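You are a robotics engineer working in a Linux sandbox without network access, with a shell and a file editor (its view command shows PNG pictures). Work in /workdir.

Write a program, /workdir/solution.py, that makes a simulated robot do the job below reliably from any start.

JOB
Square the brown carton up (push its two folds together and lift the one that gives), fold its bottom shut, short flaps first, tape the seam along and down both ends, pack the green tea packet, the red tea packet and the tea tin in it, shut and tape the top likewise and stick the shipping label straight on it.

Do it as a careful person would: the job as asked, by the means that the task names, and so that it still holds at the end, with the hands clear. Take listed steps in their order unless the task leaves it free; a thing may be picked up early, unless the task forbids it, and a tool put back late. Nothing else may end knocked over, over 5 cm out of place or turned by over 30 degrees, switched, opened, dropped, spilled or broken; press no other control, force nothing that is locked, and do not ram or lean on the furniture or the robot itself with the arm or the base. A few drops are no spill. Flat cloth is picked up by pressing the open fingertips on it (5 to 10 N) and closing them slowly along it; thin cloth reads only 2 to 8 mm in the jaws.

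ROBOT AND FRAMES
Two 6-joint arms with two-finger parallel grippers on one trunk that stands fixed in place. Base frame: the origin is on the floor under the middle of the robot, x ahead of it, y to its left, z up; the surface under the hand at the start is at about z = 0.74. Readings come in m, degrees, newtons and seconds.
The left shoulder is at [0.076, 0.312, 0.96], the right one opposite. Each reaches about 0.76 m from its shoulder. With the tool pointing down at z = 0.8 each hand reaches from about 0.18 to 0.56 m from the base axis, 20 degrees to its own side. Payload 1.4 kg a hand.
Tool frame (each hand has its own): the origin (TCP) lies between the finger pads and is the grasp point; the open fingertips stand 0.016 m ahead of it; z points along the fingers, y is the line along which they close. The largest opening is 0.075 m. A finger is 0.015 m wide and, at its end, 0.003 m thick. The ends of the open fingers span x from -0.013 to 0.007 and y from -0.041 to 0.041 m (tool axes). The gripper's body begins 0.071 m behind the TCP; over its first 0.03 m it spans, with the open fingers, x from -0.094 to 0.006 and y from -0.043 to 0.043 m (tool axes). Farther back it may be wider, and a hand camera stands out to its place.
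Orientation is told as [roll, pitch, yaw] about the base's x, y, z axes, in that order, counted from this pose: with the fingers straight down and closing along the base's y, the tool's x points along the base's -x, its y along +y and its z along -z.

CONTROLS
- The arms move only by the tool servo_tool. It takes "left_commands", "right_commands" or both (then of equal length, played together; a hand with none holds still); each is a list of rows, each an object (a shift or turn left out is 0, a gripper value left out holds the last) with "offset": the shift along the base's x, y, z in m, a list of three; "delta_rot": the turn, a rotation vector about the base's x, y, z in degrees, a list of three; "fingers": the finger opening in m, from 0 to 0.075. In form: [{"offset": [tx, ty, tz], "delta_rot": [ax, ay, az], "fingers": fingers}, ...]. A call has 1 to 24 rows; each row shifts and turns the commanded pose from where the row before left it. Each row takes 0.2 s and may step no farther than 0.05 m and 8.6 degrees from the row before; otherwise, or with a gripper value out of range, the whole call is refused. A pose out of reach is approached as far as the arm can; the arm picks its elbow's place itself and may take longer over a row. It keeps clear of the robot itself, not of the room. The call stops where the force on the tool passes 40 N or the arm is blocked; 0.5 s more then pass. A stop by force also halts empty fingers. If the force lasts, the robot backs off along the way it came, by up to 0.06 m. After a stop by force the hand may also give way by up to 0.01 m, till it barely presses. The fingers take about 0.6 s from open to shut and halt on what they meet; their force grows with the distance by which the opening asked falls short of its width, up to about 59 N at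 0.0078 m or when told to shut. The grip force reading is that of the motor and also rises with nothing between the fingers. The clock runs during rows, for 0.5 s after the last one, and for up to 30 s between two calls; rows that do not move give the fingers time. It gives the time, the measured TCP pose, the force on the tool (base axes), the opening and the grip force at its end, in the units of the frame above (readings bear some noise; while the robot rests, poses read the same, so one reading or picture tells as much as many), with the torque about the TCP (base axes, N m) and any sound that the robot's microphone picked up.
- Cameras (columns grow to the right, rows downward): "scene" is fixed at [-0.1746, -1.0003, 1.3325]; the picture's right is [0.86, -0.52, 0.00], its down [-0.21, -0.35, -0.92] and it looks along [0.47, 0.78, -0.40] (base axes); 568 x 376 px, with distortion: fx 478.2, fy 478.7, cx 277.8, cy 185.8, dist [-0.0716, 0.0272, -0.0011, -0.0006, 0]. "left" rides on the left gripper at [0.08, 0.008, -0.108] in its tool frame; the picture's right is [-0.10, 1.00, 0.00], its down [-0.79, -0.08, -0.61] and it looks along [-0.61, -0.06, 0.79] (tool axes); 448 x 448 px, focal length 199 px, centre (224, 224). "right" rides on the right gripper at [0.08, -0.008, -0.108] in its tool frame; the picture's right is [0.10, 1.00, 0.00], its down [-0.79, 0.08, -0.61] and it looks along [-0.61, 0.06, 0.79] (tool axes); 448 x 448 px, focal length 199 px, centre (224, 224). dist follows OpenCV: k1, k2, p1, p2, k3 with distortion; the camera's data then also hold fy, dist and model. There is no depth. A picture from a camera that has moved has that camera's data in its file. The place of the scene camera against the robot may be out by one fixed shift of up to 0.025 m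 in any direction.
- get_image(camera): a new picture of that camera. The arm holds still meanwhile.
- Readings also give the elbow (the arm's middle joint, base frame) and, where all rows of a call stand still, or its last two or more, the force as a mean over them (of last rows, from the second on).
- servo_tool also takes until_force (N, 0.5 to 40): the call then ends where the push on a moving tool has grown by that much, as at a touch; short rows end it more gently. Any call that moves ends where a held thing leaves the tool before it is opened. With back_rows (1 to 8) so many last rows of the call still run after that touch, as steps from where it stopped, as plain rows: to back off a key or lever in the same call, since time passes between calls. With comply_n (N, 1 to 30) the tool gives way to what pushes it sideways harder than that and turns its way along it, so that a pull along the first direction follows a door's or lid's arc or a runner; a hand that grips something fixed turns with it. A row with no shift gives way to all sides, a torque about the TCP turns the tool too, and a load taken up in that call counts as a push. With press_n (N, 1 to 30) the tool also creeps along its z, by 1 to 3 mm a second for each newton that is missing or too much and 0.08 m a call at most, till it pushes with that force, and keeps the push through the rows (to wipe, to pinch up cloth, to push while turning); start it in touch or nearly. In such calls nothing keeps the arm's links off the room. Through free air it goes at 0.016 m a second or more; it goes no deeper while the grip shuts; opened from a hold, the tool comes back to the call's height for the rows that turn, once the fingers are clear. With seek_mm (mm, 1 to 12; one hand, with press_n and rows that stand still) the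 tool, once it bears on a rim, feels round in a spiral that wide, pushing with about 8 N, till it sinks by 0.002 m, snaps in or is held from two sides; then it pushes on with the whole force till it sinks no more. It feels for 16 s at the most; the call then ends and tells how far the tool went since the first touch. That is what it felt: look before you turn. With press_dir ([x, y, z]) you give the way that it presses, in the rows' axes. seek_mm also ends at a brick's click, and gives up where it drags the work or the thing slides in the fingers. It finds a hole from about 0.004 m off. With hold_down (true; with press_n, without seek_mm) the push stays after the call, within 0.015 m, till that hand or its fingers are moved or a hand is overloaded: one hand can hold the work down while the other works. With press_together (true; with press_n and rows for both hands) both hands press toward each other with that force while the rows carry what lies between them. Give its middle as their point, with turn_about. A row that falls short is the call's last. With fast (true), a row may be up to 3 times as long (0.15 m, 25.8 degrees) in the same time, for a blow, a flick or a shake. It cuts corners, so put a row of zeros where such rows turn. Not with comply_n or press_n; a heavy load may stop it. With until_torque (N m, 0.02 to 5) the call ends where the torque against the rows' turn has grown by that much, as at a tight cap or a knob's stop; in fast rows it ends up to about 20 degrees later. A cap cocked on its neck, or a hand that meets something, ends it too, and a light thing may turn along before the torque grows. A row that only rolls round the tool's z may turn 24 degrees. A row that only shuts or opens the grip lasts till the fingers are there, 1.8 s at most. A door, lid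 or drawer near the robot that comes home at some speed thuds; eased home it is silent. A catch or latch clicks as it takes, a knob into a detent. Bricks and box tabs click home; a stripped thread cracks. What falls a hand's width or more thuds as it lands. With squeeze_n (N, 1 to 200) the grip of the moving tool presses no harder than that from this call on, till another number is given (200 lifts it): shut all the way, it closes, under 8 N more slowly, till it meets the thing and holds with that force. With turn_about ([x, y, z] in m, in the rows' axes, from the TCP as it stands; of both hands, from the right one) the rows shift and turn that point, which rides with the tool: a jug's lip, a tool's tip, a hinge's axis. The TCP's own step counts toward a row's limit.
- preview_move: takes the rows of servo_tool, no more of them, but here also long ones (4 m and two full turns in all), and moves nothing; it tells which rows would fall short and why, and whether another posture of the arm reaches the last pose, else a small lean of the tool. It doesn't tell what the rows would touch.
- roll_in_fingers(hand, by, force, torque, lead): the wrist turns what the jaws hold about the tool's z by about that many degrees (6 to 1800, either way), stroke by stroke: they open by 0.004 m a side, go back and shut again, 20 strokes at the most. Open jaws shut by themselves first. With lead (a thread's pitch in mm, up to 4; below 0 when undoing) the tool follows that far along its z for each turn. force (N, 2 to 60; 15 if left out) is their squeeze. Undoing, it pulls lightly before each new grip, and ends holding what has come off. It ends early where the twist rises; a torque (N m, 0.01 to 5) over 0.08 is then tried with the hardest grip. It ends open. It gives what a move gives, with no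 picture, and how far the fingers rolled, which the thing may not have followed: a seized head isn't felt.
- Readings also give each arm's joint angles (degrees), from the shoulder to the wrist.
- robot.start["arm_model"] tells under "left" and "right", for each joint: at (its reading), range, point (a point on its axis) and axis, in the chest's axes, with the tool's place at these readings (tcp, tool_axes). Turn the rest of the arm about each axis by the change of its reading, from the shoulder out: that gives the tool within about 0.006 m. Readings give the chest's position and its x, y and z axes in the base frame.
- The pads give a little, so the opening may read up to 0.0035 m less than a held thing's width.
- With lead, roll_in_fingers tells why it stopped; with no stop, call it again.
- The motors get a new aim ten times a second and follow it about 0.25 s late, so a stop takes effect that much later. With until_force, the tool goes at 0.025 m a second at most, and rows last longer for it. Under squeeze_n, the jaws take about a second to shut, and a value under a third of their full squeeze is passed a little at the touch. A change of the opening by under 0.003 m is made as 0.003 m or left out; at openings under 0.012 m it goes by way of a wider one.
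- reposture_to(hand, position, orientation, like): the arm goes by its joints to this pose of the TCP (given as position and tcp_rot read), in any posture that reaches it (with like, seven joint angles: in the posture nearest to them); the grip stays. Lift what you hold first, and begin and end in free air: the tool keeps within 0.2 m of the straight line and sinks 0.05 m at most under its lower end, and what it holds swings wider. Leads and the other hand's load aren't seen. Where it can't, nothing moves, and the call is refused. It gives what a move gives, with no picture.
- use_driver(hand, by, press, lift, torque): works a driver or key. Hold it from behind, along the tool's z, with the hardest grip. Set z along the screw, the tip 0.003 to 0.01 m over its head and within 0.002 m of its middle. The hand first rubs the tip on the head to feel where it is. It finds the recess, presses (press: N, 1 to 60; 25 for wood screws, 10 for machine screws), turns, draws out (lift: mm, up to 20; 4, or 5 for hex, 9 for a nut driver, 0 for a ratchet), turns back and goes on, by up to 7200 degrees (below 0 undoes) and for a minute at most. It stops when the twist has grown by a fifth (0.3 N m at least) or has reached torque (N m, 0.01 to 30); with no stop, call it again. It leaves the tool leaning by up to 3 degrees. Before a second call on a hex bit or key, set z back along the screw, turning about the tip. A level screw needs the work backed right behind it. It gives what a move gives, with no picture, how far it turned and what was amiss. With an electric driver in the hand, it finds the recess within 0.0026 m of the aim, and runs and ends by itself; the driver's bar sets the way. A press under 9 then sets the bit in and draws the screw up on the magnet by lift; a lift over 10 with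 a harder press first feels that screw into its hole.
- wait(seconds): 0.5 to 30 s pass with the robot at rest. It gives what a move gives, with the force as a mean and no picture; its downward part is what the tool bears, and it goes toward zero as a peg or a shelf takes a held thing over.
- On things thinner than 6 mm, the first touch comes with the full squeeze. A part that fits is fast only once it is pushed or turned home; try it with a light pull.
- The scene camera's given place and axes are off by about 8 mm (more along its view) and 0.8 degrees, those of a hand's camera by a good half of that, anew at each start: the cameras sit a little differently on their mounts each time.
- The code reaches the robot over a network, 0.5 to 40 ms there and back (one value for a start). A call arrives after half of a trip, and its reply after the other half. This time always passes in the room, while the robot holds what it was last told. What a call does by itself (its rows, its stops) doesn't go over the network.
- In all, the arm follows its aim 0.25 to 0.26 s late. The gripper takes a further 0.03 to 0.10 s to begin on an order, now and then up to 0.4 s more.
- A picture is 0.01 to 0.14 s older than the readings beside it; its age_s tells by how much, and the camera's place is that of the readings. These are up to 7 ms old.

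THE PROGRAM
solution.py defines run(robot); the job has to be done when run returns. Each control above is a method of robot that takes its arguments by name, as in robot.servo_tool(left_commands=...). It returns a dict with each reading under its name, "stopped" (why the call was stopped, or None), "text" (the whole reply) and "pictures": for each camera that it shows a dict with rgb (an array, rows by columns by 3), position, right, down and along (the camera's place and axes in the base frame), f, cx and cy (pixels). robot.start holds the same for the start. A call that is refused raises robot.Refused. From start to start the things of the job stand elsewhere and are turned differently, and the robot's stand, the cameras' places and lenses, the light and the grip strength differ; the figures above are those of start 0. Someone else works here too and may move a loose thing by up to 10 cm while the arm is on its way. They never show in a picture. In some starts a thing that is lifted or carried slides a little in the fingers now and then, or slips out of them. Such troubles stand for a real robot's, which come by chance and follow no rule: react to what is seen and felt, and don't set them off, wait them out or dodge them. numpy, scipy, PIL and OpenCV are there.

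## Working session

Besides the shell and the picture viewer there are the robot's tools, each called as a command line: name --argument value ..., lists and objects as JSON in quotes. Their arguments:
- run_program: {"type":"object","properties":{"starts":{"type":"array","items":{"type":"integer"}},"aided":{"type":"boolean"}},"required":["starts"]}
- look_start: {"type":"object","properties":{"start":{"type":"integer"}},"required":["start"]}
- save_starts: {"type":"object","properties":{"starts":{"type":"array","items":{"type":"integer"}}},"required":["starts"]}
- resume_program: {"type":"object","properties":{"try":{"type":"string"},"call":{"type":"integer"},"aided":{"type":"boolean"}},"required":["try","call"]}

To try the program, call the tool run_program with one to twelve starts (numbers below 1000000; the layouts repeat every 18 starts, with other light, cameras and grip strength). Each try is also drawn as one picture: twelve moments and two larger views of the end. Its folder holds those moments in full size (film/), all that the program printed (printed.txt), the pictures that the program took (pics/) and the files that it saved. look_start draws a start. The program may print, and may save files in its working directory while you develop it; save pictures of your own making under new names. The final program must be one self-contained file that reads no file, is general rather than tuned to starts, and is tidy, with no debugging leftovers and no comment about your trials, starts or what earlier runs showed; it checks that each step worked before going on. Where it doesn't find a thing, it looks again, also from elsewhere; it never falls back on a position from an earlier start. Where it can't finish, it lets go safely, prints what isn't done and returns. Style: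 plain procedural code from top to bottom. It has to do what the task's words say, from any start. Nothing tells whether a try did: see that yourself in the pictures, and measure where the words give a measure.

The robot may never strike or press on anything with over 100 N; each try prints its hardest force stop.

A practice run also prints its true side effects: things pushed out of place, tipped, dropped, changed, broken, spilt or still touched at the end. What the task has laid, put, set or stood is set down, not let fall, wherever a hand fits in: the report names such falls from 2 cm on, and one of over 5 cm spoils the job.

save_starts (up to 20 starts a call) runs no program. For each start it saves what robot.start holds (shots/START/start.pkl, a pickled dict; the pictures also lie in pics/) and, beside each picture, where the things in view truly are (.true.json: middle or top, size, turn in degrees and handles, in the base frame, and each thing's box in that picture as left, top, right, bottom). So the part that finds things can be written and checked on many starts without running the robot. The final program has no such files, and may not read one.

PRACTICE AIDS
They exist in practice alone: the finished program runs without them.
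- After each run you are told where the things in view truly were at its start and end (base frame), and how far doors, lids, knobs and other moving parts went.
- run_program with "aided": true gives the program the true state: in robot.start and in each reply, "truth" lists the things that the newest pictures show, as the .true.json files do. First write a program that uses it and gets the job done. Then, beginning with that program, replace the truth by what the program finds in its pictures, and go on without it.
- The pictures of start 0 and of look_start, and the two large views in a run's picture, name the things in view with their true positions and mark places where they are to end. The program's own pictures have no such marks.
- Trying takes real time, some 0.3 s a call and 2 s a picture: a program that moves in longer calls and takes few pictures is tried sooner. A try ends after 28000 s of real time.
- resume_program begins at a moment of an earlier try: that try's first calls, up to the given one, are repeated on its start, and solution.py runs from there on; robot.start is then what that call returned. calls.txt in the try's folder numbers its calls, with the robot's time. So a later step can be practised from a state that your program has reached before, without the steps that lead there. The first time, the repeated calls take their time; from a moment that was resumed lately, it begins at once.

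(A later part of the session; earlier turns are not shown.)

run_program --starts '[144,147,148,149,151,152,153,154,155,157,158,160]'

```text
start 144: the program ran to its end; ended at 1406 s after 938 calls; force stops 0; side effects: none; picture: runs/084_start144/film.png
truly, at the start (base frame, m): brown carton middle [0.43, -0.141, 0.742], turned -91.0 degrees; tea packet middle [0.379, 0.246, 0.768], turned -91.0 degrees; brown carton inside top [0.385, -0.141, 0.818], turned -91.0 degrees; tea packet middle [0.376, 0.084, 0.768], turned -91.0 degrees; tea tin middle [0.378, 0.165, 0.768], turned -91.0 degrees; shipping label middle [0.548, 0.162, 0.823], turned -91.0 degrees; brown carton left bottom flap middle [0.345, -0.11, 0.748], turned to 0.0 degrees (shut 90.0, open 0.0); brown carton front bottom flap middle [0.341, -0.14, 0.742], turned to 0.0 degrees (shut 90.0, open 0.0); parts board middle [0.478, 0.163, 0.744], turned -91.0 degrees; brown carton left wall middle [0.43, -0.111, 0.748], turned to 2.0 degrees (shut 90.0, open 0.0); label feeder middle [0.574, 0.161, 0.785], turned -91.0 degrees; brown carton back bottom flap middle [0.339, -0.29, 0.751], turned to 0.0 degrees (shut 90.0, open 0.0); tea towel middle [0.479, 0.396, 0.768], its own corners [[0.487, 0.495, 0.749], [0.587, 0.452, 0.745], [0.543, 0.396, 0.775], [0.363, 0.404, 0.745]], 17% lying open; brown carton left top flap middle [0.515, -0.113, 0.748], turned to 0.0 degrees (shut 90.0, open 0.0); brown carton right bottom flap middle [0.342, -0.32, 0.744], turned to -0.0 degrees (shut 90.0, open 0.0); washing tub middle [0.496, 0.415, 0.77], turned -90.0 degrees
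truly, at the end (base frame, m): brown carton middle [0.492, -0.174, 0.792], turned -56.0 degrees; shipping label middle [0.451, -0.204, 0.845], turned -147.0 degrees; brown carton back top flap middle [0.399, -0.244, 0.843], turned to 90.1 degrees (shut 90.0, open 0.0); brown carton right top flap middle [0.467, -0.278, 0.839], turned to 90.0 degrees (shut 90.0, open 0.0); brown carton back wall middle [0.368, -0.265, 0.792], turned to 92.5 degrees (shut 90.0, open 0.0); brown carton left top flap middle [0.393, -0.162, 0.839], turned to 89.9 degrees (shut 90.0, open 0.0); brown carton front top flap middle [0.46, -0.196, 0.843], turned to 90.3 degrees (shut 90.0, open 0.0); brown carton right wall middle [0.489, -0.309, 0.792], turned to 87.5 degrees (shut 90.0, open 0.0); tea towel middle [0.479, 0.396, 0.768], its own corners [[0.487, 0.495, 0.749], [0.587, 0.452, 0.745], [0.543, 0.396, 0.775], [0.363, 0.404, 0.745]], 17% lying open; brown carton left wall middle [0.37, -0.131, 0.792], turned to 87.5 degrees (shut 90.0, open 0.0); washing tub middle [0.496, 0.415, 0.77], turned -90.0 degrees; red tape gun middle [0.482, -0.499, 0.777], turned 24.0 degrees; parts board middle [0.501, -0.509, 0.744], turned -81.0 degrees; parts board middle [0.479, 0.163, 0.744], turned -91.0 degrees
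truly, parts that move: brown carton left bottom flap turns from 90 (shut) to 0 (open) degrees: 0 at the start, -0.7 to 135.3 on the way, 89.7 at the end; brown carton front bottom flap turns from 90 (shut) to 0 (open) degrees: 0 at the start, -1.5 to 90.4 on the way, 90 at the end; brown carton left wall turns from 90 (shut) to 0 (open) degrees: 2 at the start, 2 to 135.1 on the way, 87.5 at the end; brown carton back bottom flap turns from 90 (shut) to 0 (open) degrees: 0 at the start, -6.3 to 90.3 on the way, 90 at the end; brown carton left top flap turns from 90 (shut) to 0 (open) degrees: 0 at the start, 0 to 131 on the way, 89.9 at the end; brown carton right bottom flap turns from 90 (shut) to 0 (open) degrees: -0 at the start, -0.5 to 133.4 on the way, 89.7 at the end; brown carton front top flap turns from 90 (shut) to 0 (open) degrees: 0 at the start, -3.2 to 90.3 on the way, 90.3 at the end; brown carton back wall turns from 90 (shut) to 0 (open) degrees: 178 at the start, 45 to 178 on the way, 92.5 at the end
Could not turn its bottom up: the carton slipped from between the hands.

start 147: the program ran to its end; ended at 406 s after 226 calls; force stops 0; side effects: none; picture: runs/084_start147/film.png
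truly, at the start (base frame, m): tea packet middle [0.346, 0.146, 0.768], turned -90.0 degrees; brown carton inside top [0.353, -0.206, 0.818], turned -82.0 degrees; tea packet middle [0.346, -0.016, 0.768], turned -90.0 degrees; tea tin middle [0.346, 0.065, 0.768], turned -90.0 degrees; shipping label middle [0.516, 0.065, 0.823], turned -90.0 degrees; brown carton left bottom flap middle [0.309, -0.182, 0.748], turned to 0.0 degrees (shut 90.0, open 0.0); brown carton front bottom flap middle [0.31, -0.212, 0.742], turned to 0.0 degrees (shut 90.0, open 0.0); brown carton left wall middle [0.393, -0.17, 0.748], turned to 2.0 degrees (shut 90.0, open 0.0); brown carton left top flap middle [0.478, -0.159, 0.748], turned to 0.0 degrees (shut 90.0, open 0.0); brown carton front top flap middle [0.486, -0.188, 0.742], turned to 0.0 degrees (shut 90.0, open 0.0); tea towel middle [0.429, 0.296, 0.768], its own corners [[0.437, 0.395, 0.749], [0.537, 0.353, 0.745], [0.493, 0.296, 0.775], [0.313, 0.304, 0.745]], 17% lying open; brown carton back bottom flap middle [0.33, -0.361, 0.751], turned to 0.0 degrees (shut 90.0, open 0.0); washing tub middle [0.446, 0.315, 0.77], turned -90.0 degrees; brown carton back wall middle [0.418, -0.348, 0.751], turned to 178.0 degrees (shut 90.0, open 0.0); brown carton right bottom flap middle [0.338, -0.39, 0.744], turned to -0.0 degrees (shut 90.0, open 0.0); parts board middle [0.446, 0.065, 0.744], turned -90.0 degrees
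truly, at the end (base frame, m): brown carton middle [0.338, -0.167, 0.866], turned -31.0 degrees; tea packet middle [0.346, 0.146, 0.768], turned -90.0 degrees; brown carton inside top [0.377, -0.101, 0.911], turned -31.0 degrees; tea packet middle [0.346, -0.016, 0.768], turned -90.0 degrees; brown carton front bottom flap middle [0.331, -0.177, 0.953], turned to -18.5 degrees (shut 90.0, open 0.0); brown carton right bottom flap middle [0.503, -0.212, 0.951], turned to 1.4 degrees (shut 90.0, open 0.0); brown carton left bottom flap middle [0.323, -0.102, 0.951], turned to 1.5 degrees (shut 90.0, open 0.0); brown carton back bottom flap middle [0.489, -0.148, 0.955], turned to 0.5 degrees (shut 90.0, open 0.0); brown carton right wall middle [0.504, -0.213, 0.866], turned to 37.1 degrees (shut 90.0, open 0.0); tea towel middle [0.429, 0.296, 0.768], its own corners [[0.437, 0.395, 0.749], [0.537, 0.353, 0.745], [0.493, 0.296, 0.775], [0.313, 0.304, 0.745]], 17% lying open; brown carton left wall middle [0.323, -0.101, 0.866], turned to 37.1 degrees (shut 90.0, open 0.0); washing tub middle [0.446, 0.315, 0.77], turned -90.0 degrees; brown carton back wall middle [0.489, -0.147, 0.866], turned to 142.9 degrees (shut 90.0, open 0.0); brown carton front top flap middle [0.338, -0.166, 0.778], turned to 0.5 degrees (shut 90.0, open 0.0); brown carton right top flap middle [0.503, -0.213, 0.782], turned to 0.0 degrees (shut 90.0, open 0.0); brown carton left top flap middle [0.323, -0.101, 0.782], turned to -0.0 degrees (shut 90.0, open 0.0)
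truly, parts that move: brown carton left bottom flap turns from 90 (shut) to 0 (open) degrees: 0 at the start, 0 to 14.3 on the way, 1.5 at the end; brown carton front bottom flap turns from 90 (shut) to 0 (open) degrees: 0 at the start, -41.1 to 0.1 on the way, -18.5 at the end; brown carton left wall turns from 90 (shut) to 0 (open) degrees: 2 at the start, 2 to 135.1 on the way, 37.1 at the end; brown carton left top flap turns from 90 (shut) to 0 (open) degrees: 0 at the start, 0 to 1.9 on the way, -0 at the end; brown carton front top flap turns from 90 (shut) to 0 (open) degrees: 0 at the start, -9.9 to 0.5 on the way, 0.5 at the end; brown carton back bottom flap turns from 90 (shut) to 0 (open) degrees: 0 at the start, -9.5 to 0.5 on the way, 0.5 at the end; brown carton back wall turns from 90 (shut) to 0 (open) degrees: 178 at the start, 45 to 178 on the way, 142.9 at the end; brown carton right bottom flap turns from 90 (shut) to 0 (open) degrees: -0 at the start, -0 to 11 on the way, 1.4 at the end
Could not turn its bottom up: the carton slipped from between the hands.
Could not fold the short bottom flaps: a flap stands up again.
Could not fold the short bottom flaps: the left hand cannot reach.
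Could not fold the short bottom flaps: the left hand cannot reach.
Not done: fold the short bottom flaps; fold the long bottom flaps; tape the bottom; turn the carton upright; pack the green tea packet; pack the red tea packet; pack the tea tin; fold the short top flaps; fold the long top flaps; tape the top; lay the tape gun as it was; stick the label on; draw the hands back

start 148: the program ran to its end; ended at 1523 s after 1039 calls; force stops 0; side effects: none; picture: runs/084_start148/film.png
truly, at the start (base frame, m): tea packet middle [0.468, 0.041, 0.768], turned -87.0 degrees; brown carton inside top [0.496, -0.276, 0.818], turned -103.0 degrees; tea packet middle [0.476, -0.121, 0.768], turned -87.0 degrees; tea tin middle [0.472, -0.04, 0.768], turned -87.0 degrees; shipping label middle [0.642, -0.032, 0.823], turned -87.0 degrees; brown carton left bottom flap middle [0.463, -0.238, 0.748], turned to 0.0 degrees (shut 90.0, open 0.0); brown carton front bottom flap middle [0.453, -0.266, 0.742], turned to 0.0 degrees (shut 90.0, open 0.0); brown carton back bottom flap middle [0.42, -0.413, 0.751], turned to 0.0 degrees (shut 90.0, open 0.0); brown carton left wall middle [0.546, -0.257, 0.748], turned to 2.0 degrees (shut 90.0, open 0.0); brown carton back wall middle [0.506, -0.432, 0.751], turned to 178.0 degrees (shut 90.0, open 0.0); brown carton left top flap middle [0.629, -0.275, 0.748], turned to 0.0 degrees (shut 90.0, open 0.0); parts board middle [0.572, -0.035, 0.744], turned -87.0 degrees; brown carton front top flap middle [0.626, -0.305, 0.742], turned to 0.0 degrees (shut 90.0, open 0.0); brown carton back top flap middle [0.593, -0.452, 0.751], turned to 0.0 degrees (shut 90.0, open 0.0); tea towel middle [0.579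, 0.196, 0.768], its own corners [[0.587, 0.295, 0.749], [0.687, 0.252, 0.745], [0.643, 0.196, 0.775], [0.463, 0.204, 0.745]], 17% lying open; washing tub middle [0.596, 0.215, 0.77], turned -90.0 degrees
truly, at the end (base frame, m): brown carton middle [0.534, -0.256, 0.792], turned -60.0 degrees; shipping label middle [0.642, -0.032, 0.823], turned -87.0 degrees; brown carton back top flap middle [0.437, -0.318, 0.843], turned to 90.1 degrees (shut 90.0, open 0.0); brown carton left top flap middle [0.436, -0.236, 0.839], turned to 89.9 degrees (shut 90.0, open 0.0); brown carton back wall middle [0.404, -0.337, 0.793], turned to 92.3 degrees (shut 90.0, open 0.0); brown carton right top flap middle [0.502, -0.357, 0.839], turned to 89.9 degrees (shut 90.0, open 0.0); brown carton front top flap middle [0.501, -0.275, 0.843], turned to 90.2 degrees (shut 90.0, open 0.0); brown carton left wall middle [0.416, -0.204, 0.792], turned to 87.7 degrees (shut 90.0, open 0.0); brown carton right wall middle [0.522, -0.389, 0.792], turned to 87.7 degrees (shut 90.0, open 0.0); red tape gun middle [0.462, -0.568, 0.774], turned 45.0 degrees
truly, parts that move: brown carton left bottom flap turns from 90 (shut) to 0 (open) degrees: 0 at the start, -5.4 to 120.8 on the way, 89.7 at the end; brown carton front bottom flap turns from 90 (shut) to 0 (open) degrees: 0 at the start, 0 to 90.8 on the way, 90 at the end; brown carton back bottom flap turns from 90 (shut) to 0 (open) degrees: 0 at the start, -2 to 90.3 on the way, 89.9 at the end; brown carton left wall turns from 90 (shut) to 0 (open) degrees: 2 at the start, 2 to 135.1 on the way, 87.7 at the end; brown carton back wall turns from 90 (shut) to 0 (open) degrees: 178 at the start, 45 to 178 on the way, 92.3 at the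 end; brown carton left top flap turns from 90 (shut) to 0 (open) degrees: 0 at the start, 0 to 120.9 on the way, 89.9 at the end; brown carton front top flap turns from 90 (shut) to 0 (open) degrees: 0 at the start, -3.5 to 90.3 on the way, 90.2 at the end; brown carton back top flap turns from 90 (shut) to 0 (open) degrees: 0 at the start, -1 to 90.3 on the way, 90.1 at the end
Could not pack the tea tin: something is in the right hand's way.
Could not tape the top: the carton does not go to its place.
Could not lay the tape gun as it was: something is in the right hand's way.
Could not lay the tape gun as it was: something is in the right hand's way.
Could not lay the tape gun as it was: the right hand cannot reach.
Not done: lay the tape gun as it was; stick the label on; draw the hands back

start 149: the program ran to its end; ended at 1494 s after 1013 calls; force stops 0; side effects: none; picture: runs/084_start149/film.png
truly, at the start (base frame, m): tea packet middle [0.38, 0.232, 0.768], turned -90.0 degrees; brown carton inside top [0.451, -0.124, 0.818], turned -83.0 degrees; tea packet middle [0.38, 0.07, 0.768], turned -90.0 degrees; tea tin middle [0.38, 0.151, 0.768], turned -90.0 degrees; shipping label middle [0.55, 0.151, 0.823], turned -90.0 degrees; brown carton left bottom flap middle [0.407, -0.098, 0.748], turned to 0.0 degrees (shut 90.0, open 0.0); brown carton front bottom flap middle [0.407, -0.129, 0.742], turned to 0.0 degrees (shut 90.0, open 0.0); parts board middle [0.48, 0.151, 0.744], turned -90.0 degrees; brown carton left wall middle [0.491, -0.088, 0.748], turned to 2.0 degrees (shut 90.0, open 0.0); label feeder middle [0.576, 0.151, 0.785], turned -90.0 degrees; brown carton back bottom flap middle [0.424, -0.278, 0.751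], turned to 0.0 degrees (shut 90.0, open 0.0); tea towel middle [0.479, 0.396, 0.768], its own corners [[0.487, 0.495, 0.749], [0.587, 0.453, 0.745], [0.543, 0.396, 0.775], [0.363, 0.404, 0.745]], 17% lying open; brown carton right bottom flap middle [0.432, -0.307, 0.744], turned to -0.0 degrees (shut 90.0, open 0.0); brown carton left top flap middle [0.576, -0.079, 0.748], turned to 0.0 degrees (shut 90.0, open 0.0); brown carton back wall middle [0.512, -0.267, 0.751], turned to 178.0 degrees (shut 90.0, open 0.0); washing tub middle [0.496, 0.415, 0.77], turned -90.0 degrees
truly, at the end (base frame, m): brown carton middle [0.48, -0.175, 0.792], turned -57.0 degrees; shipping label middle [0.441, -0.206, 0.845], turned -149.0 degrees; brown carton back top flap middle [0.385, -0.24, 0.843], turned to 90.3 degrees (shut 90.0, open 0.0); brown carton right top flap middle [0.453, -0.276, 0.839], turned to 90.0 degrees (shut 90.0, open 0.0); brown carton back wall middle [0.353, -0.261, 0.792], turned to 91.4 degrees (shut 90.0, open 0.0); brown carton front top flap middle [0.448, -0.196, 0.843], turned to 90.3 degrees (shut 90.0, open 0.0); brown carton left top flap middle [0.38, -0.16, 0.839], turned to 90.0 degrees (shut 90.0, open 0.0); brown carton right wall middle [0.474, -0.308, 0.792], turned to 88.6 degrees (shut 90.0, open 0.0); tea towel middle [0.479, 0.396, 0.768], its own corners [[0.487, 0.495, 0.749], [0.587, 0.453, 0.745], [0.543, 0.396, 0.775], [0.363, 0.404, 0.745]], 17% lying open; brown carton back bottom flap middle [0.385, -0.24, 0.742], turned to 90.0 degrees (shut 90.0, open 0.0); brown carton left wall middle [0.359, -0.128, 0.792], turned to 88.6 degrees (shut 90.0, open 0.0); washing tub middle [0.496, 0.415, 0.77], turned -90.0 degrees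; red tape gun middle [0.493, -0.493, 0.777], turned 0.0 degrees; parts board middle [0.504, -0.499, 0.744], turned -87.0 degrees
truly, parts that move: brown carton left bottom flap turns from 90 (shut) to 0 (open) degrees: 0 at the start, 0 to 136 on the way, 89.7 at the end; brown carton front bottom flap turns from 90 (shut) to 0 (open) degrees: 0 at the start, 0 to 90.5 on the way, 90 at the end; brown carton left wall turns from 90 (shut) to 0 (open) degrees: 2 at the start, 2 to 135.1 on the way, 88.6 at the end; brown carton back bottom flap turns from 90 (shut) to 0 (open) degrees: 0 at the start, -3.9 to 90.3 on the way, 90 at the end; brown carton right bottom flap turns from 90 (shut) to 0 (open) degrees: -0 at the start, -0 to 132.9 on the way, 89.7 at the end; brown carton left top flap turns from 90 (shut) to 0 (open) degrees: 0 at the start, -0.1 to 131 on the way, 90 at the end; brown carton back wall turns from 90 (shut) to 0 (open) degrees: 178 at the start, 45 to 178 on the way, 91.4 at the end; brown carton front top flap turns from 90 (shut) to 0 (open) degrees: 0 at the start, -3.8 to 90.3 on the way, 90.3 at the end
Could not push the carton's folds together: the carton stays flat.
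Could not push the carton's folds together: the carton stays flat.

start 151: the program ran to its end; ended at 1357 s after 931 calls; force stops 0; side effects: none; picture: runs/084_start151/film.png
truly, at the start (base frame, m): tea packet middle [0.29, 0.197, 0.768], turned -90.0 degrees; brown carton inside top [0.376, -0.132, 0.818], turned -108.0 degrees; tea packet middle [0.29, 0.035, 0.768], turned -90.0 degrees; tea tin middle [0.29, 0.116, 0.768], turned -90.0 degrees; shipping label middle [0.46, 0.116, 0.823], turned -90.0 degrees; brown carton left bottom flap middle [0.347, -0.091, 0.748], turned to 0.0 degrees (shut 90.0, open 0.0); brown carton front bottom flap middle [0.334, -0.118, 0.742], turned to 0.0 degrees (shut 90.0, open 0.0); brown carton left wall middle [0.428, -0.117, 0.748], turned to 2.0 degrees (shut 90.0, open 0.0); brown carton back bottom flap middle [0.288, -0.261, 0.751], turned to 0.0 degrees (shut 90.0, open 0.0); parts board middle [0.39, 0.116, 0.744], turned -90.0 degrees; label feeder middle [0.486, 0.116, 0.785], turned -90.0 degrees; brown carton back wall middle [0.373, -0.288, 0.751], turned to 178.0 degrees (shut 90.0, open 0.0); brown carton right bottom flap middle [0.283, -0.291, 0.744], turned to -0.0 degrees (shut 90.0, open 0.0); brown carton left top flap middle [0.508, -0.142, 0.748], turned to 0.0 degrees (shut 90.0, open 0.0); brown carton right wall middle [0.363, -0.317, 0.744], turned to 2.0 degrees (shut 90.0, open 0.0); brown carton front top flap middle [0.503, -0.172, 0.742], turned to 0.0 degrees (shut 90.0, open 0.0)
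truly, at the end (base frame, m): brown carton middle [0.435, -0.191, 0.792], turned -59.0 degrees; shipping label middle [0.396, -0.219, 0.845], turned -149.0 degrees; brown carton back top flap middle [0.339, -0.255, 0.843], turned to 90.3 degrees (shut 90.0, open 0.0); brown carton right top flap middle [0.404, -0.292, 0.839], turned to 90.0 degrees (shut 90.0, open 0.0); brown carton front top flap middle [0.402, -0.21, 0.843], turned to 90.3 degrees (shut 90.0, open 0.0); brown carton back wall middle [0.306, -0.274, 0.792], turned to 92.3 degrees (shut 90.0, open 0.0); brown carton left top flap middle [0.336, -0.173, 0.839], turned to 90.0 degrees (shut 90.0, open 0.0); brown carton right wall middle [0.425, -0.324, 0.792], turned to 87.7 degrees (shut 90.0, open 0.0); tea towel middle [0.379, 0.346, 0.768], its own corners [[0.387, 0.445, 0.749], [0.487, 0.402, 0.745], [0.443, 0.346, 0.775], [0.263, 0.354, 0.745]], 17% lying open; washing tub middle [0.396, 0.365, 0.77], turned -90.0 degrees; red tape gun middle [0.372, -0.542, 0.777], turned -1.0 degrees; brown carton left wall middle [0.315, -0.141, 0.792], turned to 87.7 degrees (shut 90.0, open 0.0); parts board middle [0.386, -0.55, 0.744], turned -90.0 degrees; label feeder middle [0.486, 0.116, 0.785], turned -90.0 degrees; parts board middle [0.39, 0.116, 0.744], turned -90.0 degrees
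truly, parts that move: brown carton left bottom flap turns from 90 (shut) to 0 (open) degrees: 0 at the start, 0 to 134.5 on the way, 89.7 at the end; brown carton front bottom flap turns from 90 (shut) to 0 (open) degrees: 0 at the start, 0 to 90.6 on the way, 90 at the end; brown carton left wall turns from 90 (shut) to 0 (open) degrees: 2 at the start, 2 to 135.1 on the way, 87.7 at the end; brown carton back bottom flap turns from 90 (shut) to 0 (open) degrees: 0 at the start, -3.7 to 90.3 on the way, 90 at the end; brown carton back wall turns from 90 (shut) to 0 (open) degrees: 178 at the start, 45 to 178 on the way, 92.3 at the end; brown carton right bottom flap turns from 90 (shut) to 0 (open) degrees: -0 at the start, -0 to 133.3 on the way, 89.7 at the end; brown carton left top flap turns from 90 (shut) to 0 (open) degrees: 0 at the start, -1.1 to 131 on the way, 90 at the end; brown carton right wall turns from 90 (shut) to 0 (open) degrees: 2 at the start, 2 to 135.1 on the way, 87.7 at the end

start 152: the program ran to its end; ended at 1503 s after 1036 calls; force stops 0; side effects: none; picture: runs/084_start152/film.png
truly, at the start (base frame, m): brown carton middle [0.443, -0.127, 0.742], turned -95.0 degrees; tea packet middle [0.396, 0.246, 0.768], turned -90.0 degrees; brown carton inside top [0.398, -0.123, 0.818], turned -95.0 degrees; tea packet middle [0.396, 0.084, 0.768], turned -90.0 degrees; tea tin middle [0.396, 0.165, 0.768], turned -90.0 degrees; shipping label middle [0.566, 0.165, 0.823], turned -90.0 degrees; brown carton left bottom flap middle [0.361, -0.089, 0.748], turned to 0.0 degrees (shut 90.0, open 0.0); brown carton front bottom flap middle [0.354, -0.119, 0.742], turned to 0.0 degrees (shut 90.0, open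 0.0); brown carton left wall middle [0.446, -0.097, 0.748], turned to 2.0 degrees (shut 90.0, open 0.0); brown carton back bottom flap middle [0.34, -0.268, 0.751], turned to 0.0 degrees (shut 90.0, open 0.0); parts board middle [0.496, 0.165, 0.744], turned -90.0 degrees; brown carton right bottom flap middle [0.341, -0.298, 0.744], turned to -0.0 degrees (shut 90.0, open 0.0); brown carton back wall middle [0.429, -0.276, 0.751], turned to 178.0 degrees (shut 90.0, open 0.0); brown carton left top flap middle [0.53, -0.105, 0.748], turned to 0.0 degrees (shut 90.0, open 0.0); label feeder middle [0.592, 0.165, 0.785], turned -90.0 degrees; brown carton front top flap middle [0.531, -0.135, 0.742], turned to 0.0 degrees (shut 90.0, open 0.0)
truly, at the end (base frame, m): brown carton middle [0.498, -0.19, 0.792], turned -55.0 degrees; shipping label middle [0.456, -0.219, 0.845], turned -147.0 degrees; brown carton back top flap middle [0.406, -0.259, 0.843], turned to 90.0 degrees (shut 90.0, open 0.0); brown carton right top flap middle [0.475, -0.292, 0.839], turned to 90.0 degrees (shut 90.0, open 0.0); brown carton back wall middle [0.375, -0.281, 0.792], turned to 91.8 degrees (shut 90.0, open 0.0); brown carton left top flap middle [0.398, -0.178, 0.839], turned to 90.0 degrees (shut 90.0, open 0.0); brown carton front top flap middle [0.467, -0.211, 0.843], turned to 90.3 degrees (shut 90.0, open 0.0); brown carton left wall middle [0.376, -0.147, 0.792], turned to 88.2 degrees (shut 90.0, open 0.0); red tape gun middle [0.472, -0.475, 0.777], turned 12.0 degrees; tea towel middle [0.479, 0.396, 0.768], its own corners [[0.487, 0.495, 0.749], [0.587, 0.453, 0.745], [0.543, 0.396, 0.775], [0.363, 0.404, 0.745]], 17% lying open; washing tub middle [0.496, 0.415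, 0.77], turned -90.0 degrees; brown carton front bottom flap middle [0.467, -0.211, 0.742], turned to 90.0 degrees (shut 90.0, open 0.0); parts board middle [0.499, -0.498, 0.744], turned -87.0 degrees
truly, parts that move: brown carton left bottom flap turns from 90 (shut) to 0 (open) degrees: 0 at the start, 0 to 136.4 on the way, 89.7 at the end; brown carton front bottom flap turns from 90 (shut) to 0 (open) degrees: 0 at the start, 0 to 90.4 on the way, 90 at the end; brown carton left wall turns from 90 (shut) to 0 (open) degrees: 2 at the start, 2 to 135.1 on the way, 88.2 at the end; brown carton back bottom flap turns from 90 (shut) to 0 (open) degrees: 0 at the start, -3.7 to 90.3 on the way, 89.9 at the end; brown carton right bottom flap turns from 90 (shut) to 0 (open) degrees: -0 at the start, -1 to 132.5 on the way, 89.7 at the end; brown carton back wall turns from 90 (shut) to 0 (open) degrees: 178 at the start, 45 to 178 on the way, 91.8 at the end; brown carton left top flap turns from 90 (shut) to 0 (open) degrees: 0 at the start, -1.8 to 131.1 on the way, 90 at the end; brown carton front top flap turns from 90 (shut) to 0 (open) degrees: 0 at the start, -3.1 to 90.3 on the way, 90.3 at the end
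Could not tape the top: the tape does not run in one piece from the near end.
Could not lay the tape gun as it was: the arm was stopped: a row fell short.

start 153: the program ran to its end; ended at 1465 s after 962 calls; force stops 0; side effects: none; picture: runs/084_start153/film.png
truly, at the start (base frame, m): tea packet middle [0.606, -0.044, 0.768], turned 82.0 degrees; brown carton inside top [0.449, -0.223, 0.818], turned -85.0 degrees; tea packet middle [0.628, 0.117, 0.768], turned 82.0 degrees; tea tin middle [0.617, 0.036, 0.768], turned 82.0 degrees; shipping label middle [0.449, 0.06, 0.823], turned 82.0 degrees; brown carton left bottom flap middle [0.406, -0.197, 0.748], turned to 0.0 degrees (shut 90.0, open 0.0); brown carton front bottom flap middle [0.405, -0.227, 0.742], turned to 0.0 degrees (shut 90.0, open 0.0); brown carton left wall middle [0.491, -0.189, 0.748], turned to 2.0 degrees (shut 90.0, open 0.0); label feeder middle [0.423, 0.063, 0.785], turned 82.0 degrees; brown carton back bottom flap middle [0.418, -0.376, 0.751], turned to 0.0 degrees (shut 90.0, open 0.0); tea towel middle [0.529, 0.296, 0.768], its own corners [[0.537, 0.395, 0.749], [0.637, 0.353, 0.745], [0.593, 0.296, 0.775], [0.413, 0.304, 0.745]], 17% lying open; brown carton left top flap middle [0.576, -0.182, 0.748], turned to 0.0 degrees (shut 90.0, open 0.0); washing tub middle [0.546, 0.315, 0.77], turned -90.0 degrees; brown carton right bottom flap middle [0.425, -0.406, 0.744], turned to -0.0 degrees (shut 90.0, open 0.0); parts board middle [0.518, 0.05, 0.744], turned 82.0 degrees; brown carton back wall middle [0.507, -0.369, 0.751], turned to 178.0 degrees (shut 90.0, open 0.0)
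truly, at the end (base frame, m): brown carton middle [0.488, -0.198, 0.792], turned -58.0 degrees; shipping label middle [0.453, -0.222, 0.845], turned 30.0 degrees; brown carton back top flap middle [0.393, -0.264, 0.843], turned to 90.1 degrees (shut 90.0, open 0.0); brown carton right top flap middle [0.458, -0.3, 0.839], turned to 89.9 degrees (shut 90.0, open 0.0); brown carton back wall middle [0.36, -0.284, 0.792], turned to 92.5 degrees (shut 90.0, open 0.0); brown carton left top flap middle [0.389, -0.181, 0.839], turned to 89.9 degrees (shut 90.0, open 0.0); brown carton front top flap middle [0.455, -0.218, 0.843], turned to 90.2 degrees (shut 90.0, open 0.0); brown carton right wall middle [0.48, -0.332, 0.792], turned to 87.5 degrees (shut 90.0, open 0.0); brown carton left wall middle [0.368, -0.15, 0.792], turned to 87.5 degrees (shut 90.0, open 0.0); brown carton back bottom flap middle [0.393, -0.264, 0.742], turned to 90.0 degrees (shut 90.0, open 0.0); tea towel middle [0.529, 0.296, 0.768], its own corners [[0.537, 0.395, 0.749], [0.637, 0.353, 0.745], [0.593, 0.296, 0.775], [0.413, 0.304, 0.745]], 17% lying open; washing tub middle [0.546, 0.315, 0.77], turned -90.0 degrees
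truly, parts that move: brown carton left bottom flap turns from 90 (shut) to 0 (open) degrees: 0 at the start, 0 to 137.4 on the way, 89.7 at the end; brown carton front bottom flap turns from 90 (shut) to 0 (open) degrees: 0 at the start, -1.3 to 90.4 on the way, 90 at the end; brown carton left wall turns from 90 (shut) to 0 (open) degrees: 2 at the start, 2 to 135.1 on the way, 87.5 at the end; brown carton back bottom flap turns from 90 (shut) to 0 (open) degrees: 0 at the start, -4 to 90.3 on the way, 90 at the end; brown carton left top flap turns from 90 (shut) to 0 (open) degrees: 0 at the start, 0 to 132.1 on the way, 89.9 at the end; brown carton right bottom flap turns from 90 (shut) to 0 (open) degrees: -0 at the start, -0 to 132.7 on the way, 89.7 at the end; brown carton back wall turns from 90 (shut) to 0 (open) degrees: 178 at the start, 44.9 to 178 on the way, 92.5 at the end; brown carton front top flap turns from 90 (shut) to 0 (open) degrees: 0 at the start, -3.2 to 90.3 on the way, 90.2 at the end
Could not pack the red tea packet: something is in the right hand's way.

start 154: the program ran to its end; ended at 1361 s after 921 calls; force stops 0; side effects: none; picture: runs/084_start154/film.png
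truly, at the start (base frame, m): tea packet middle [0.332, 0.192, 0.768], turned -93.0 degrees; brown carton inside top [0.417, -0.137, 0.818], turned -106.0 degrees; tea packet middle [0.323, 0.03, 0.768], turned -93.0 degrees; tea tin middle [0.328, 0.111, 0.768], turned -93.0 degrees; shipping label middle [0.497, 0.101, 0.823], turned -93.0 degrees; brown carton left bottom flap middle [0.387, -0.097, 0.748], turned to 0.0 degrees (shut 90.0, open 0.0); brown carton front bottom flap middle [0.375, -0.125, 0.742], turned to 0.0 degrees (shut 90.0, open 0.0); parts board middle [0.427, 0.105, 0.744], turned -93.0 degrees; brown carton back bottom flap middle [0.335, -0.269, 0.751], turned to 0.0 degrees (shut 90.0, open 0.0); brown carton left wall middle [0.468, -0.12, 0.748], turned to 2.0 degrees (shut 90.0, open 0.0); label feeder middle [0.523, 0.099, 0.785], turned -93.0 degrees; brown carton right bottom flap middle [0.33, -0.3, 0.744], turned to -0.0 degrees (shut 90.0, open 0.0); brown carton back wall middle [0.42, -0.293, 0.751], turned to 178.0 degrees (shut 90.0, open 0.0); brown carton right wall middle [0.412, -0.323, 0.744], turned to 2.0 degrees (shut 90.0, open 0.0); brown carton left top flap middle [0.55, -0.143, 0.748], turned to 0.0 degrees (shut 90.0, open 0.0); tea towel middle [0.429, 0.346, 0.768], its own corners [[0.437, 0.445, 0.749], [0.537, 0.402, 0.745], [0.493, 0.346, 0.775], [0.313, 0.354, 0.745]], 17% lying open
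truly, at the end (base frame, m): brown carton middle [0.491, -0.189, 0.792], turned -56.0 degrees; shipping label middle [0.454, -0.219, 0.845], turned -146.0 degrees; brown carton back top flap middle [0.398, -0.257, 0.843], turned to 90.2 degrees (shut 90.0, open 0.0); brown carton right top flap middle [0.466, -0.291, 0.839], turned to 90.0 degrees (shut 90.0, open 0.0); brown carton back wall middle [0.366, -0.278, 0.792], turned to 91.9 degrees (shut 90.0, open 0.0); brown carton left top flap middle [0.391, -0.176, 0.839], turned to 90.0 degrees (shut 90.0, open 0.0); brown carton front top flap middle [0.459, -0.21, 0.843], turned to 90.3 degrees (shut 90.0, open 0.0); brown carton right wall middle [0.488, -0.322, 0.792], turned to 88.1 degrees (shut 90.0, open 0.0); tea towel middle [0.429, 0.346, 0.768], its own corners [[0.437, 0.445, 0.749], [0.537, 0.402, 0.745], [0.493, 0.346, 0.775], [0.313, 0.354, 0.745]], 17% lying open; brown carton back bottom flap middle [0.398, -0.257, 0.742], turned to 90.0 degrees (shut 90.0, open 0.0); brown carton left wall middle [0.369, -0.145, 0.792], turned to 88.1 degrees (shut 90.0, open 0.0); washing tub middle [0.446, 0.365, 0.77], turned -90.0 degrees; red tape gun middle [0.439, -0.561, 0.777], turned -4.0 degrees; parts board middle [0.443, -0.559, 0.744], turned -94.0 degrees
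truly, parts that move: brown carton left bottom flap turns from 90 (shut) to 0 (open) degrees: 0 at the start, 0 to 135.4 on the way, 89.7 at the end; brown carton front bottom flap turns from 90 (shut) to 0 (open) degrees: 0 at the start, 0 to 90.7 on the way, 90 at the end; brown carton back bottom flap turns from 90 (shut) to 0 (open) degrees: 0 at the start, -3.3 to 90.3 on the way, 90 at the end; brown carton left wall turns from 90 (shut) to 0 (open) degrees: 2 at the start, 2 to 135.1 on the way, 88.1 at the end; brown carton right bottom flap turns from 90 (shut) to 0 (open) degrees: -0 at the start, -0 to 132.9 on the way, 89.7 at the end; brown carton back wall turns from 90 (shut) to 0 (open) degrees: 178 at the start, 45 to 178 on the way, 91.9 at the end; brown carton right wall turns from 90 (shut) to 0 (open) degrees: 2 at the start, 2 to 135.1 on the way, 88.1 at the end; brown carton left top flap turns from 90 (shut) to 0 (open) degrees: 0 at the start, -1.6 to 132.1 on the way, 90 at the end

start 155: the program ran to its end; ended at 1330 s after 881 calls; force stops 0; side effects: none; picture: runs/084_start155/film.png
truly, at the start (base frame, m): tea packet middle [0.428, 0.192, 0.768], turned -88.0 degrees; brown carton inside top [0.468, -0.143, 0.818], turned -85.0 degrees; tea packet middle [0.433, 0.03, 0.768], turned -88.0 degrees; tea tin middle [0.43, 0.111, 0.768], turned -88.0 degrees; shipping label middle [0.6, 0.116, 0.823], turned -88.0 degrees; brown carton left bottom flap middle [0.425, -0.117, 0.748], turned to 0.0 degrees (shut 90.0, open 0.0); brown carton front bottom flap middle [0.424, -0.147, 0.742], turned to 0.0 degrees (shut 90.0, open 0.0); brown carton left wall middle [0.509, -0.109, 0.748], turned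 to 2.0 degrees (shut 90.0, open 0.0); brown carton back bottom flap middle [0.437, -0.297, 0.751], turned to 0.0 degrees (shut 90.0, open 0.0); parts board middle [0.53, 0.114, 0.744], turned -88.0 degrees; brown carton right bottom flap middle [0.443, -0.326, 0.744], turned to -0.0 degrees (shut 90.0, open 0.0); brown carton back wall middle [0.525, -0.289, 0.751], turned to 178.0 degrees (shut 90.0, open 0.0); brown carton left top flap middle [0.594, -0.102, 0.748], turned to 0.0 degrees (shut 90.0, open 0.0); label feeder middle [0.626, 0.117, 0.785], turned -88.0 degrees; brown carton right wall middle [0.528, -0.319, 0.744], turned to 2.0 degrees (shut 90.0, open 0.0); brown carton front top flap middle [0.601, -0.132, 0.742], turned to 0.0 degrees (shut 90.0, open 0.0)
truly, at the end (base frame, m): brown carton middle [0.503, -0.19, 0.792], turned -58.0 degrees; shipping label middle [0.46, -0.218, 0.845], turned -148.0 degrees; brown carton back top flap middle [0.407, -0.255, 0.843], turned to 90.1 degrees (shut 90.0, open 0.0); brown carton right top flap middle [0.474, -0.291, 0.839], turned to 89.8 degrees (shut 90.0, open 0.0); brown carton back wall middle [0.375, -0.275, 0.792], turned to 92.0 degrees (shut 90.0, open 0.0); brown carton left top flap middle [0.404, -0.173, 0.839], turned to 89.8 degrees (shut 90.0, open 0.0); brown carton front top flap middle [0.47, -0.21, 0.843], turned to 90.1 degrees (shut 90.0, open 0.0); brown carton right wall middle [0.495, -0.323, 0.792], turned to 88.0 degrees (shut 90.0, open 0.0); brown carton back bottom flap middle [0.407, -0.255, 0.742], turned to 90.0 degrees (shut 90.0, open 0.0); brown carton left wall middle [0.383, -0.141, 0.792], turned to 88.0 degrees (shut 90.0, open 0.0); tea towel middle [0.529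, 0.346, 0.768], its own corners [[0.537, 0.445, 0.749], [0.637, 0.403, 0.745], [0.593, 0.346, 0.775], [0.413, 0.354, 0.745]], 17% lying open; washing tub middle [0.546, 0.365, 0.77], turned -90.0 degrees
truly, parts that move: brown carton left bottom flap turns from 90 (shut) to 0 (open) degrees: 0 at the start, 0 to 137.2 on the way, 89.7 at the end; brown carton front bottom flap turns from 90 (shut) to 0 (open) degrees: 0 at the start, 0 to 90.6 on the way, 90 at the end; brown carton left wall turns from 90 (shut) to 0 (open) degrees: 2 at the start, 2 to 135.1 on the way, 88 at the end; brown carton back bottom flap turns from 90 (shut) to 0 (open) degrees: 0 at the start, -3.7 to 90.3 on the way, 90 at the end; brown carton right bottom flap turns from 90 (shut) to 0 (open) degrees: -0 at the start, -0 to 133.8 on the way, 89.7 at the end; brown carton back wall turns from 90 (shut) to 0 (open) degrees: 178 at the start, 45 to 178 on the way, 92 at the end; brown carton left top flap turns from 90 (shut) to 0 (open) degrees: 0 at the start, -1.4 to 131 on the way, 89.8 at the end; brown carton right wall turns from 90 (shut) to 0 (open) degrees: 2 at the start, 2 to 135.1 on the way, 88 at the end

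start 157: the program ran to its end; ended at 1384 s after 915 calls; force stops 0; side effects: none; picture: runs/084_start157/film.png
truly, at the start (base frame, m): brown carton middle [0.376, -0.195, 0.742], turned -90.0 degrees; tea packet middle [0.296, 0.146, 0.768], turned -90.0 degrees; brown carton inside top [0.331, -0.195, 0.818], turned -90.0 degrees; tea packet middle [0.296, -0.016, 0.768], turned -90.0 degrees; tea tin middle [0.296, 0.065, 0.768], turned -90.0 degrees; shipping label middle [0.466, 0.065, 0.823], turned -90.0 degrees; brown carton left wall middle [0.376, -0.165, 0.748], turned to 2.0 degrees (shut 90.0, open 0.0); brown carton left bottom flap middle [0.291, -0.165, 0.748], turned to 0.0 degrees (shut 90.0, open 0.0); brown carton front bottom flap middle [0.287, -0.195, 0.742], turned to 0.0 degrees (shut 90.0, open 0.0); parts board middle [0.396, 0.065, 0.744], turned -90.0 degrees; brown carton left top flap middle [0.461, -0.165, 0.748], turned to 0.0 degrees (shut 90.0, open 0.0); brown carton front top flap middle [0.465, -0.195, 0.742], turned to 0.0 degrees (shut 90.0, open 0.0); label feeder middle [0.492, 0.065, 0.785], turned -90.0 degrees; brown carton back wall middle [0.376, -0.345, 0.751], turned to 178.0 degrees (shut 90.0, open 0.0); brown carton back bottom flap middle [0.287, -0.345, 0.751], turned to 0.0 degrees (shut 90.0, open 0.0); tea towel middle [0.379, 0.296, 0.768], its own corners [[0.387, 0.395, 0.749], [0.487, 0.352, 0.745], [0.443, 0.296, 0.775], [0.263, 0.304, 0.745]], 17% lying open
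truly, at the end (base frame, m): brown carton middle [0.447, -0.191, 0.792], turned -57.0 degrees; shipping label middle [0.41, -0.213, 0.845], turned -148.0 degrees; brown carton back top flap middle [0.351, -0.256, 0.843], turned to 90.3 degrees (shut 90.0, open 0.0); brown carton right top flap middle [0.419, -0.292, 0.839], turned to 90.0 degrees (shut 90.0, open 0.0); brown carton front top flap middle [0.414, -0.212, 0.843], turned to 90.3 degrees (shut 90.0, open 0.0); brown carton back wall middle [0.319, -0.276, 0.792], turned to 91.2 degrees (shut 90.0, open 0.0); brown carton left top flap middle [0.346, -0.176, 0.839], turned to 90.0 degrees (shut 90.0, open 0.0); brown carton right wall middle [0.44, -0.324, 0.792], turned to 88.8 degrees (shut 90.0, open 0.0); tea towel middle [0.379, 0.296, 0.768], its own corners [[0.387, 0.395, 0.749], [0.487, 0.352, 0.745], [0.443, 0.296, 0.775], [0.263, 0.304, 0.745]], 17% lying open; washing tub middle [0.396, 0.315, 0.77], turned -90.0 degrees; brown carton back bottom flap middle [0.351, -0.256, 0.742], turned to 90.0 degrees (shut 90.0, open 0.0); brown carton left wall middle [0.325, -0.144, 0.792], turned to 88.8 degrees (shut 90.0, open 0.0); red tape gun middle [0.387, -0.596, 0.777], turned 4.0 degrees; parts board middle [0.396, -0.605, 0.744], turned -90.0 degrees
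truly, parts that move: brown carton left wall turns from 90 (shut) to 0 (open) degrees: 2 at the start, 2 to 135.1 on the way, 88.8 at the end; brown carton left bottom flap turns from 90 (shut) to 0 (open) degrees: 0 at the start, 0 to 135.1 on the way, 89.7 at the end; brown carton front bottom flap turns from 90 (shut) to 0 (open) degrees: 0 at the start, 0 to 90.8 on the way, 90 at the end; brown carton left top flap turns from 90 (shut) to 0 (open) degrees: 0 at the start, -1.3 to 132.1 on the way, 90 at the end; brown carton front top flap turns from 90 (shut) to 0 (open) degrees: 0 at the start, -3.4 to 90.3 on the way, 90.3 at the end; brown carton back wall turns from 90 (shut) to 0 (open) degrees: 178 at the start, 45 to 178 on the way, 91.2 at the end; brown carton back bottom flap turns from 90 (shut) to 0 (open) degrees: 0 at the start, -2.6 to 90.3 on the way, 90 at the end; brown carton right wall turns from 90 (shut) to 0 (open) degrees: 2 at the start, 2 to 135.1 on the way, 88.8 at the end

start 158: the program ran to its end; ended at 1451 s after 986 calls; force stops 0; side effects: none; picture: runs/084_start158/film.png
truly, at the start (base frame, m): tea packet middle [0.445, 0.182, 0.768], turned -92.0 degrees; brown carton inside top [0.486, -0.147, 0.818], turned -87.0 degrees; tea packet middle [0.438, 0.02, 0.768], turned -92.0 degrees; tea tin middle [0.441, 0.101, 0.768], turned -92.0 degrees; shipping label middle [0.611, 0.095, 0.823], turned -92.0 degrees; brown carton front bottom flap middle [0.442, -0.149, 0.742], turned to 0.0 degrees (shut 90.0, open 0.0); brown carton left bottom flap middle [0.444, -0.119, 0.748], turned to 0.0 degrees (shut 90.0, open 0.0); brown carton back bottom flap middle [0.449, -0.299, 0.751],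 turned to 0.0 degrees (shut 90.0, open 0.0); brown carton left wall middle [0.529, -0.115, 0.748], turned to 2.0 degrees (shut 90.0, open 0.0); brown carton right bottom flap middle [0.454, -0.329, 0.744], turned to -0.0 degrees (shut 90.0, open 0.0); brown carton back wall middle [0.538, -0.294, 0.751], turned to 178.0 degrees (shut 90.0, open 0.0); brown carton right wall middle [0.539, -0.325, 0.744], turned to 2.0 degrees (shut 90.0, open 0.0); parts board middle [0.541, 0.097, 0.744], turned -92.0 degrees; brown carton left top flap middle [0.614, -0.111, 0.748], turned to 0.0 degrees (shut 90.0, open 0.0); brown carton front top flap middle [0.619, -0.141, 0.742], turned to 0.0 degrees (shut 90.0, open 0.0); brown carton back top flap middle [0.626, -0.29, 0.751], turned to 0.0 degrees (shut 90.0, open 0.0)
truly, at the end (base frame, m): brown carton middle [0.508, -0.195, 0.792], turned -58.0 degrees; shipping label middle [0.466, -0.221, 0.845], turned -148.0 degrees; brown carton back top flap middle [0.41, -0.256, 0.843], turned to 90.2 degrees (shut 90.0, open 0.0); brown carton right top flap middle [0.48, -0.294, 0.839], turned to 90.0 degrees (shut 90.0, open 0.0); brown carton back wall middle [0.378, -0.277, 0.792], turned to 90.2 degrees (shut 90.0, open 0.0); brown carton left top flap middle [0.407, -0.178, 0.839], turned to 90.0 degrees (shut 90.0, open 0.0); brown carton front top flap middle [0.476, -0.215, 0.843], turned to 90.3 degrees (shut 90.0, open 0.0); brown carton right wall middle [0.5, -0.326, 0.792], turned to 89.8 degrees (shut 90.0, open 0.0); tea towel middle [0.529, 0.346, 0.768], its own corners [[0.537, 0.445, 0.749], [0.637, 0.402, 0.745], [0.593, 0.346, 0.775], [0.413, 0.354, 0.745]], 17% lying open; brown carton left wall middle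 [0.386, -0.145, 0.792], turned to 89.8 degrees (shut 90.0, open 0.0); washing tub middle [0.546, 0.365, 0.77], turned -90.0 degrees; red tape gun middle [0.521, -0.544, 0.777], turned -5.0 degrees
truly, parts that move: brown carton front bottom flap turns from 90 (shut) to 0 (open) degrees: 0 at the start, -1 to 90.7 on the way, 90 at the end; brown carton left bottom flap turns from 90 (shut) to 0 (open) degrees: 0 at the start, 0 to 135.9 on the way, 89.7 at the end; brown carton back bottom flap turns from 90 (shut) to 0 (open) degrees: 0 at the start, -4.3 to 90.3 on the way, 90 at the end; brown carton left wall turns from 90 (shut) to 0 (open) degrees: 2 at the start, 2 to 135.1 on the way, 89.8 at the end; brown carton right bottom flap turns from 90 (shut) to 0 (open) degrees: -0 at the start, -0 to 134.2 on the way, 89.7 at the end; brown carton back wall turns from 90 (shut) to 0 (open) degrees: 178 at the start, 45 to 178 on the way, 90.2 at the end; brown carton right wall turns from 90 (shut) to 0 (open) degrees: 2 at the start, 2 to 135.1 on the way, 89.8 at the end; brown carton left top flap turns from 90 (shut) to 0 (open) degrees: 0 at the start, 0 to 132.1 on the way, 90 at the end
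Could not pack the red tea packet: something is in the right hand's way.

start 160: the program ran to its end; ended at 1387 s after 936 calls; force stops 0; side effects: none; picture: runs/084_start160/film.png
truly, at the start (base frame, m): tea packet middle [0.328, 0.244, 0.768], turned -87.0 degrees; brown carton inside top [0.35, -0.129, 0.818], turned -87.0 degrees; tea packet middle [0.337, 0.083, 0.768], turned -87.0 degrees; tea tin middle [0.332, 0.163, 0.768], turned -87.0 degrees; shipping label middle [0.502, 0.173, 0.823], turned -87.0 degrees; brown carton left bottom flap middle [0.308, -0.101, 0.748], turned to 0.0 degrees (shut 90.0, open 0.0); brown carton front bottom flap middle [0.306, -0.132, 0.742], turned to 0.0 degrees (shut 90.0, open 0.0); brown carton left wall middle [0.393, -0.096, 0.748], turned to 2.0 degrees (shut 90.0, open 0.0); tea towel middle [0.429, 0.396, 0.768], its own corners [[0.437, 0.495, 0.749], [0.537, 0.452, 0.745], [0.493, 0.396, 0.775], [0.313, 0.404, 0.745]], 17% lying open; washing tub middle [0.446, 0.415, 0.77], turned -90.0 degrees; brown carton left top flap middle [0.478, -0.091, 0.748], turned to 0.0 degrees (shut 90.0, open 0.0); brown carton back bottom flap middle [0.315, -0.281, 0.751], turned to 0.0 degrees (shut 90.0, open 0.0); brown carton front top flap middle [0.483, -0.121, 0.742], turned to 0.0 degrees (shut 90.0, open 0.0); brown carton back wall middle [0.404, -0.276, 0.751], turned to 178.0 degrees (shut 90.0, open 0.0); brown carton right bottom flap middle [0.321, -0.311, 0.744], turned to -0.0 degrees (shut 90.0, open 0.0); parts board middle [0.432, 0.169, 0.744], turned -87.0 degrees
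truly, at the end (base frame, m): brown carton middle [0.487, -0.186, 0.792], turned -58.0 degrees; shipping label middle [0.451, -0.214, 0.845], turned -147.0 degrees; brown carton back top flap middle [0.393, -0.253, 0.843], turned to 90.2 degrees (shut 90.0, open 0.0); brown carton right top flap middle [0.459, -0.288, 0.839], turned to 89.9 degrees (shut 90.0, open 0.0); brown carton back wall middle [0.36, -0.273, 0.792], turned to 92.5 degrees (shut 90.0, open 0.0); brown carton left top flap middle [0.389, -0.17, 0.839], turned to 89.9 degrees (shut 90.0, open 0.0); brown carton front top flap middle [0.455, -0.206, 0.843], turned to 90.3 degrees (shut 90.0, open 0.0); tea towel middle [0.429, 0.396, 0.768], its own corners [[0.437, 0.495, 0.749], [0.537, 0.452, 0.745], [0.493, 0.396, 0.775], [0.313, 0.404, 0.745]], 17% lying open; brown carton right wall middle [0.48, -0.32, 0.792], turned to 87.5 degrees (shut 90.0, open 0.0); washing tub middle [0.446, 0.415, 0.77], turned -90.0 degrees; red tape gun middle [0.427, -0.509, 0.777], turned 5.0 degrees; brown carton back bottom flap middle [0.393, -0.253, 0.742], turned to 90.0 degrees (shut 90.0, open 0.0); brown carton left wall middle [0.367, -0.139, 0.792], turned to 87.5 degrees (shut 90.0, open 0.0); parts board middle [0.435, -0.508, 0.744], turned -85.0 degrees; parts board middle [0.433, 0.169, 0.744], turned -87.0 degrees; label feeder middle [0.529, 0.175, 0.785], turned -87.0 degrees
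truly, parts that move: brown carton left bottom flap turns from 90 (shut) to 0 (open) degrees: 0 at the start, -1.4 to 133.1 on the way, 89.7 at the end; brown carton front bottom flap turns from 90 (shut) to 0 (open) degrees: 0 at the start, 0 to 90.5 on the way, 90 at the end; brown carton left wall turns from 90 (shut) to 0 (open) degrees: 2 at the start, 2 to 135.1 on the way, 87.5 at the end; brown carton left top flap turns from 90 (shut) to 0 (open) degrees: 0 at the start, -1.9 to 131 on the way, 89.9 at the end; brown carton back bottom flap turns from 90 (shut) to 0 (open) degrees: 0 at the start, -5 to 90.3 on the way, 90 at the end; brown carton front top flap turns from 90 (shut) to 0 (open) degrees: 0 at the start, -3.5 to 90.3 on the way, 90.3 at the end; brown carton back wall turns from 90 (shut) to 0 (open) degrees: 178 at the start, 45 to 178 on the way, 92.5 at the end; brown carton right bottom flap turns from 90 (shut) to 0 (open) degrees: -0 at the start, -0.7 to 132.1 on the way, 89.7 at the end
```

```bash
cd /workdir; ls runs/084_start149/film runs/084_start149/pics | tail -8; python - <<'E'
import cv2,numpy as np,glob
ims=[]
for s in (144,149,151,152,153,154,155,157,158,160):
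    im=cv2.imread(f'runs/084_start{s}/film.png'); h,w=im.shape[:2]
    if s==144: print(im.shape)
    ims.append(im)
E
```

```text
991_right.json
991_right.png
993_scene.json
993_scene.png
996_scene.json
996_scene.png
997_left.json
997_left.png
(1000, 1280, 3)
```

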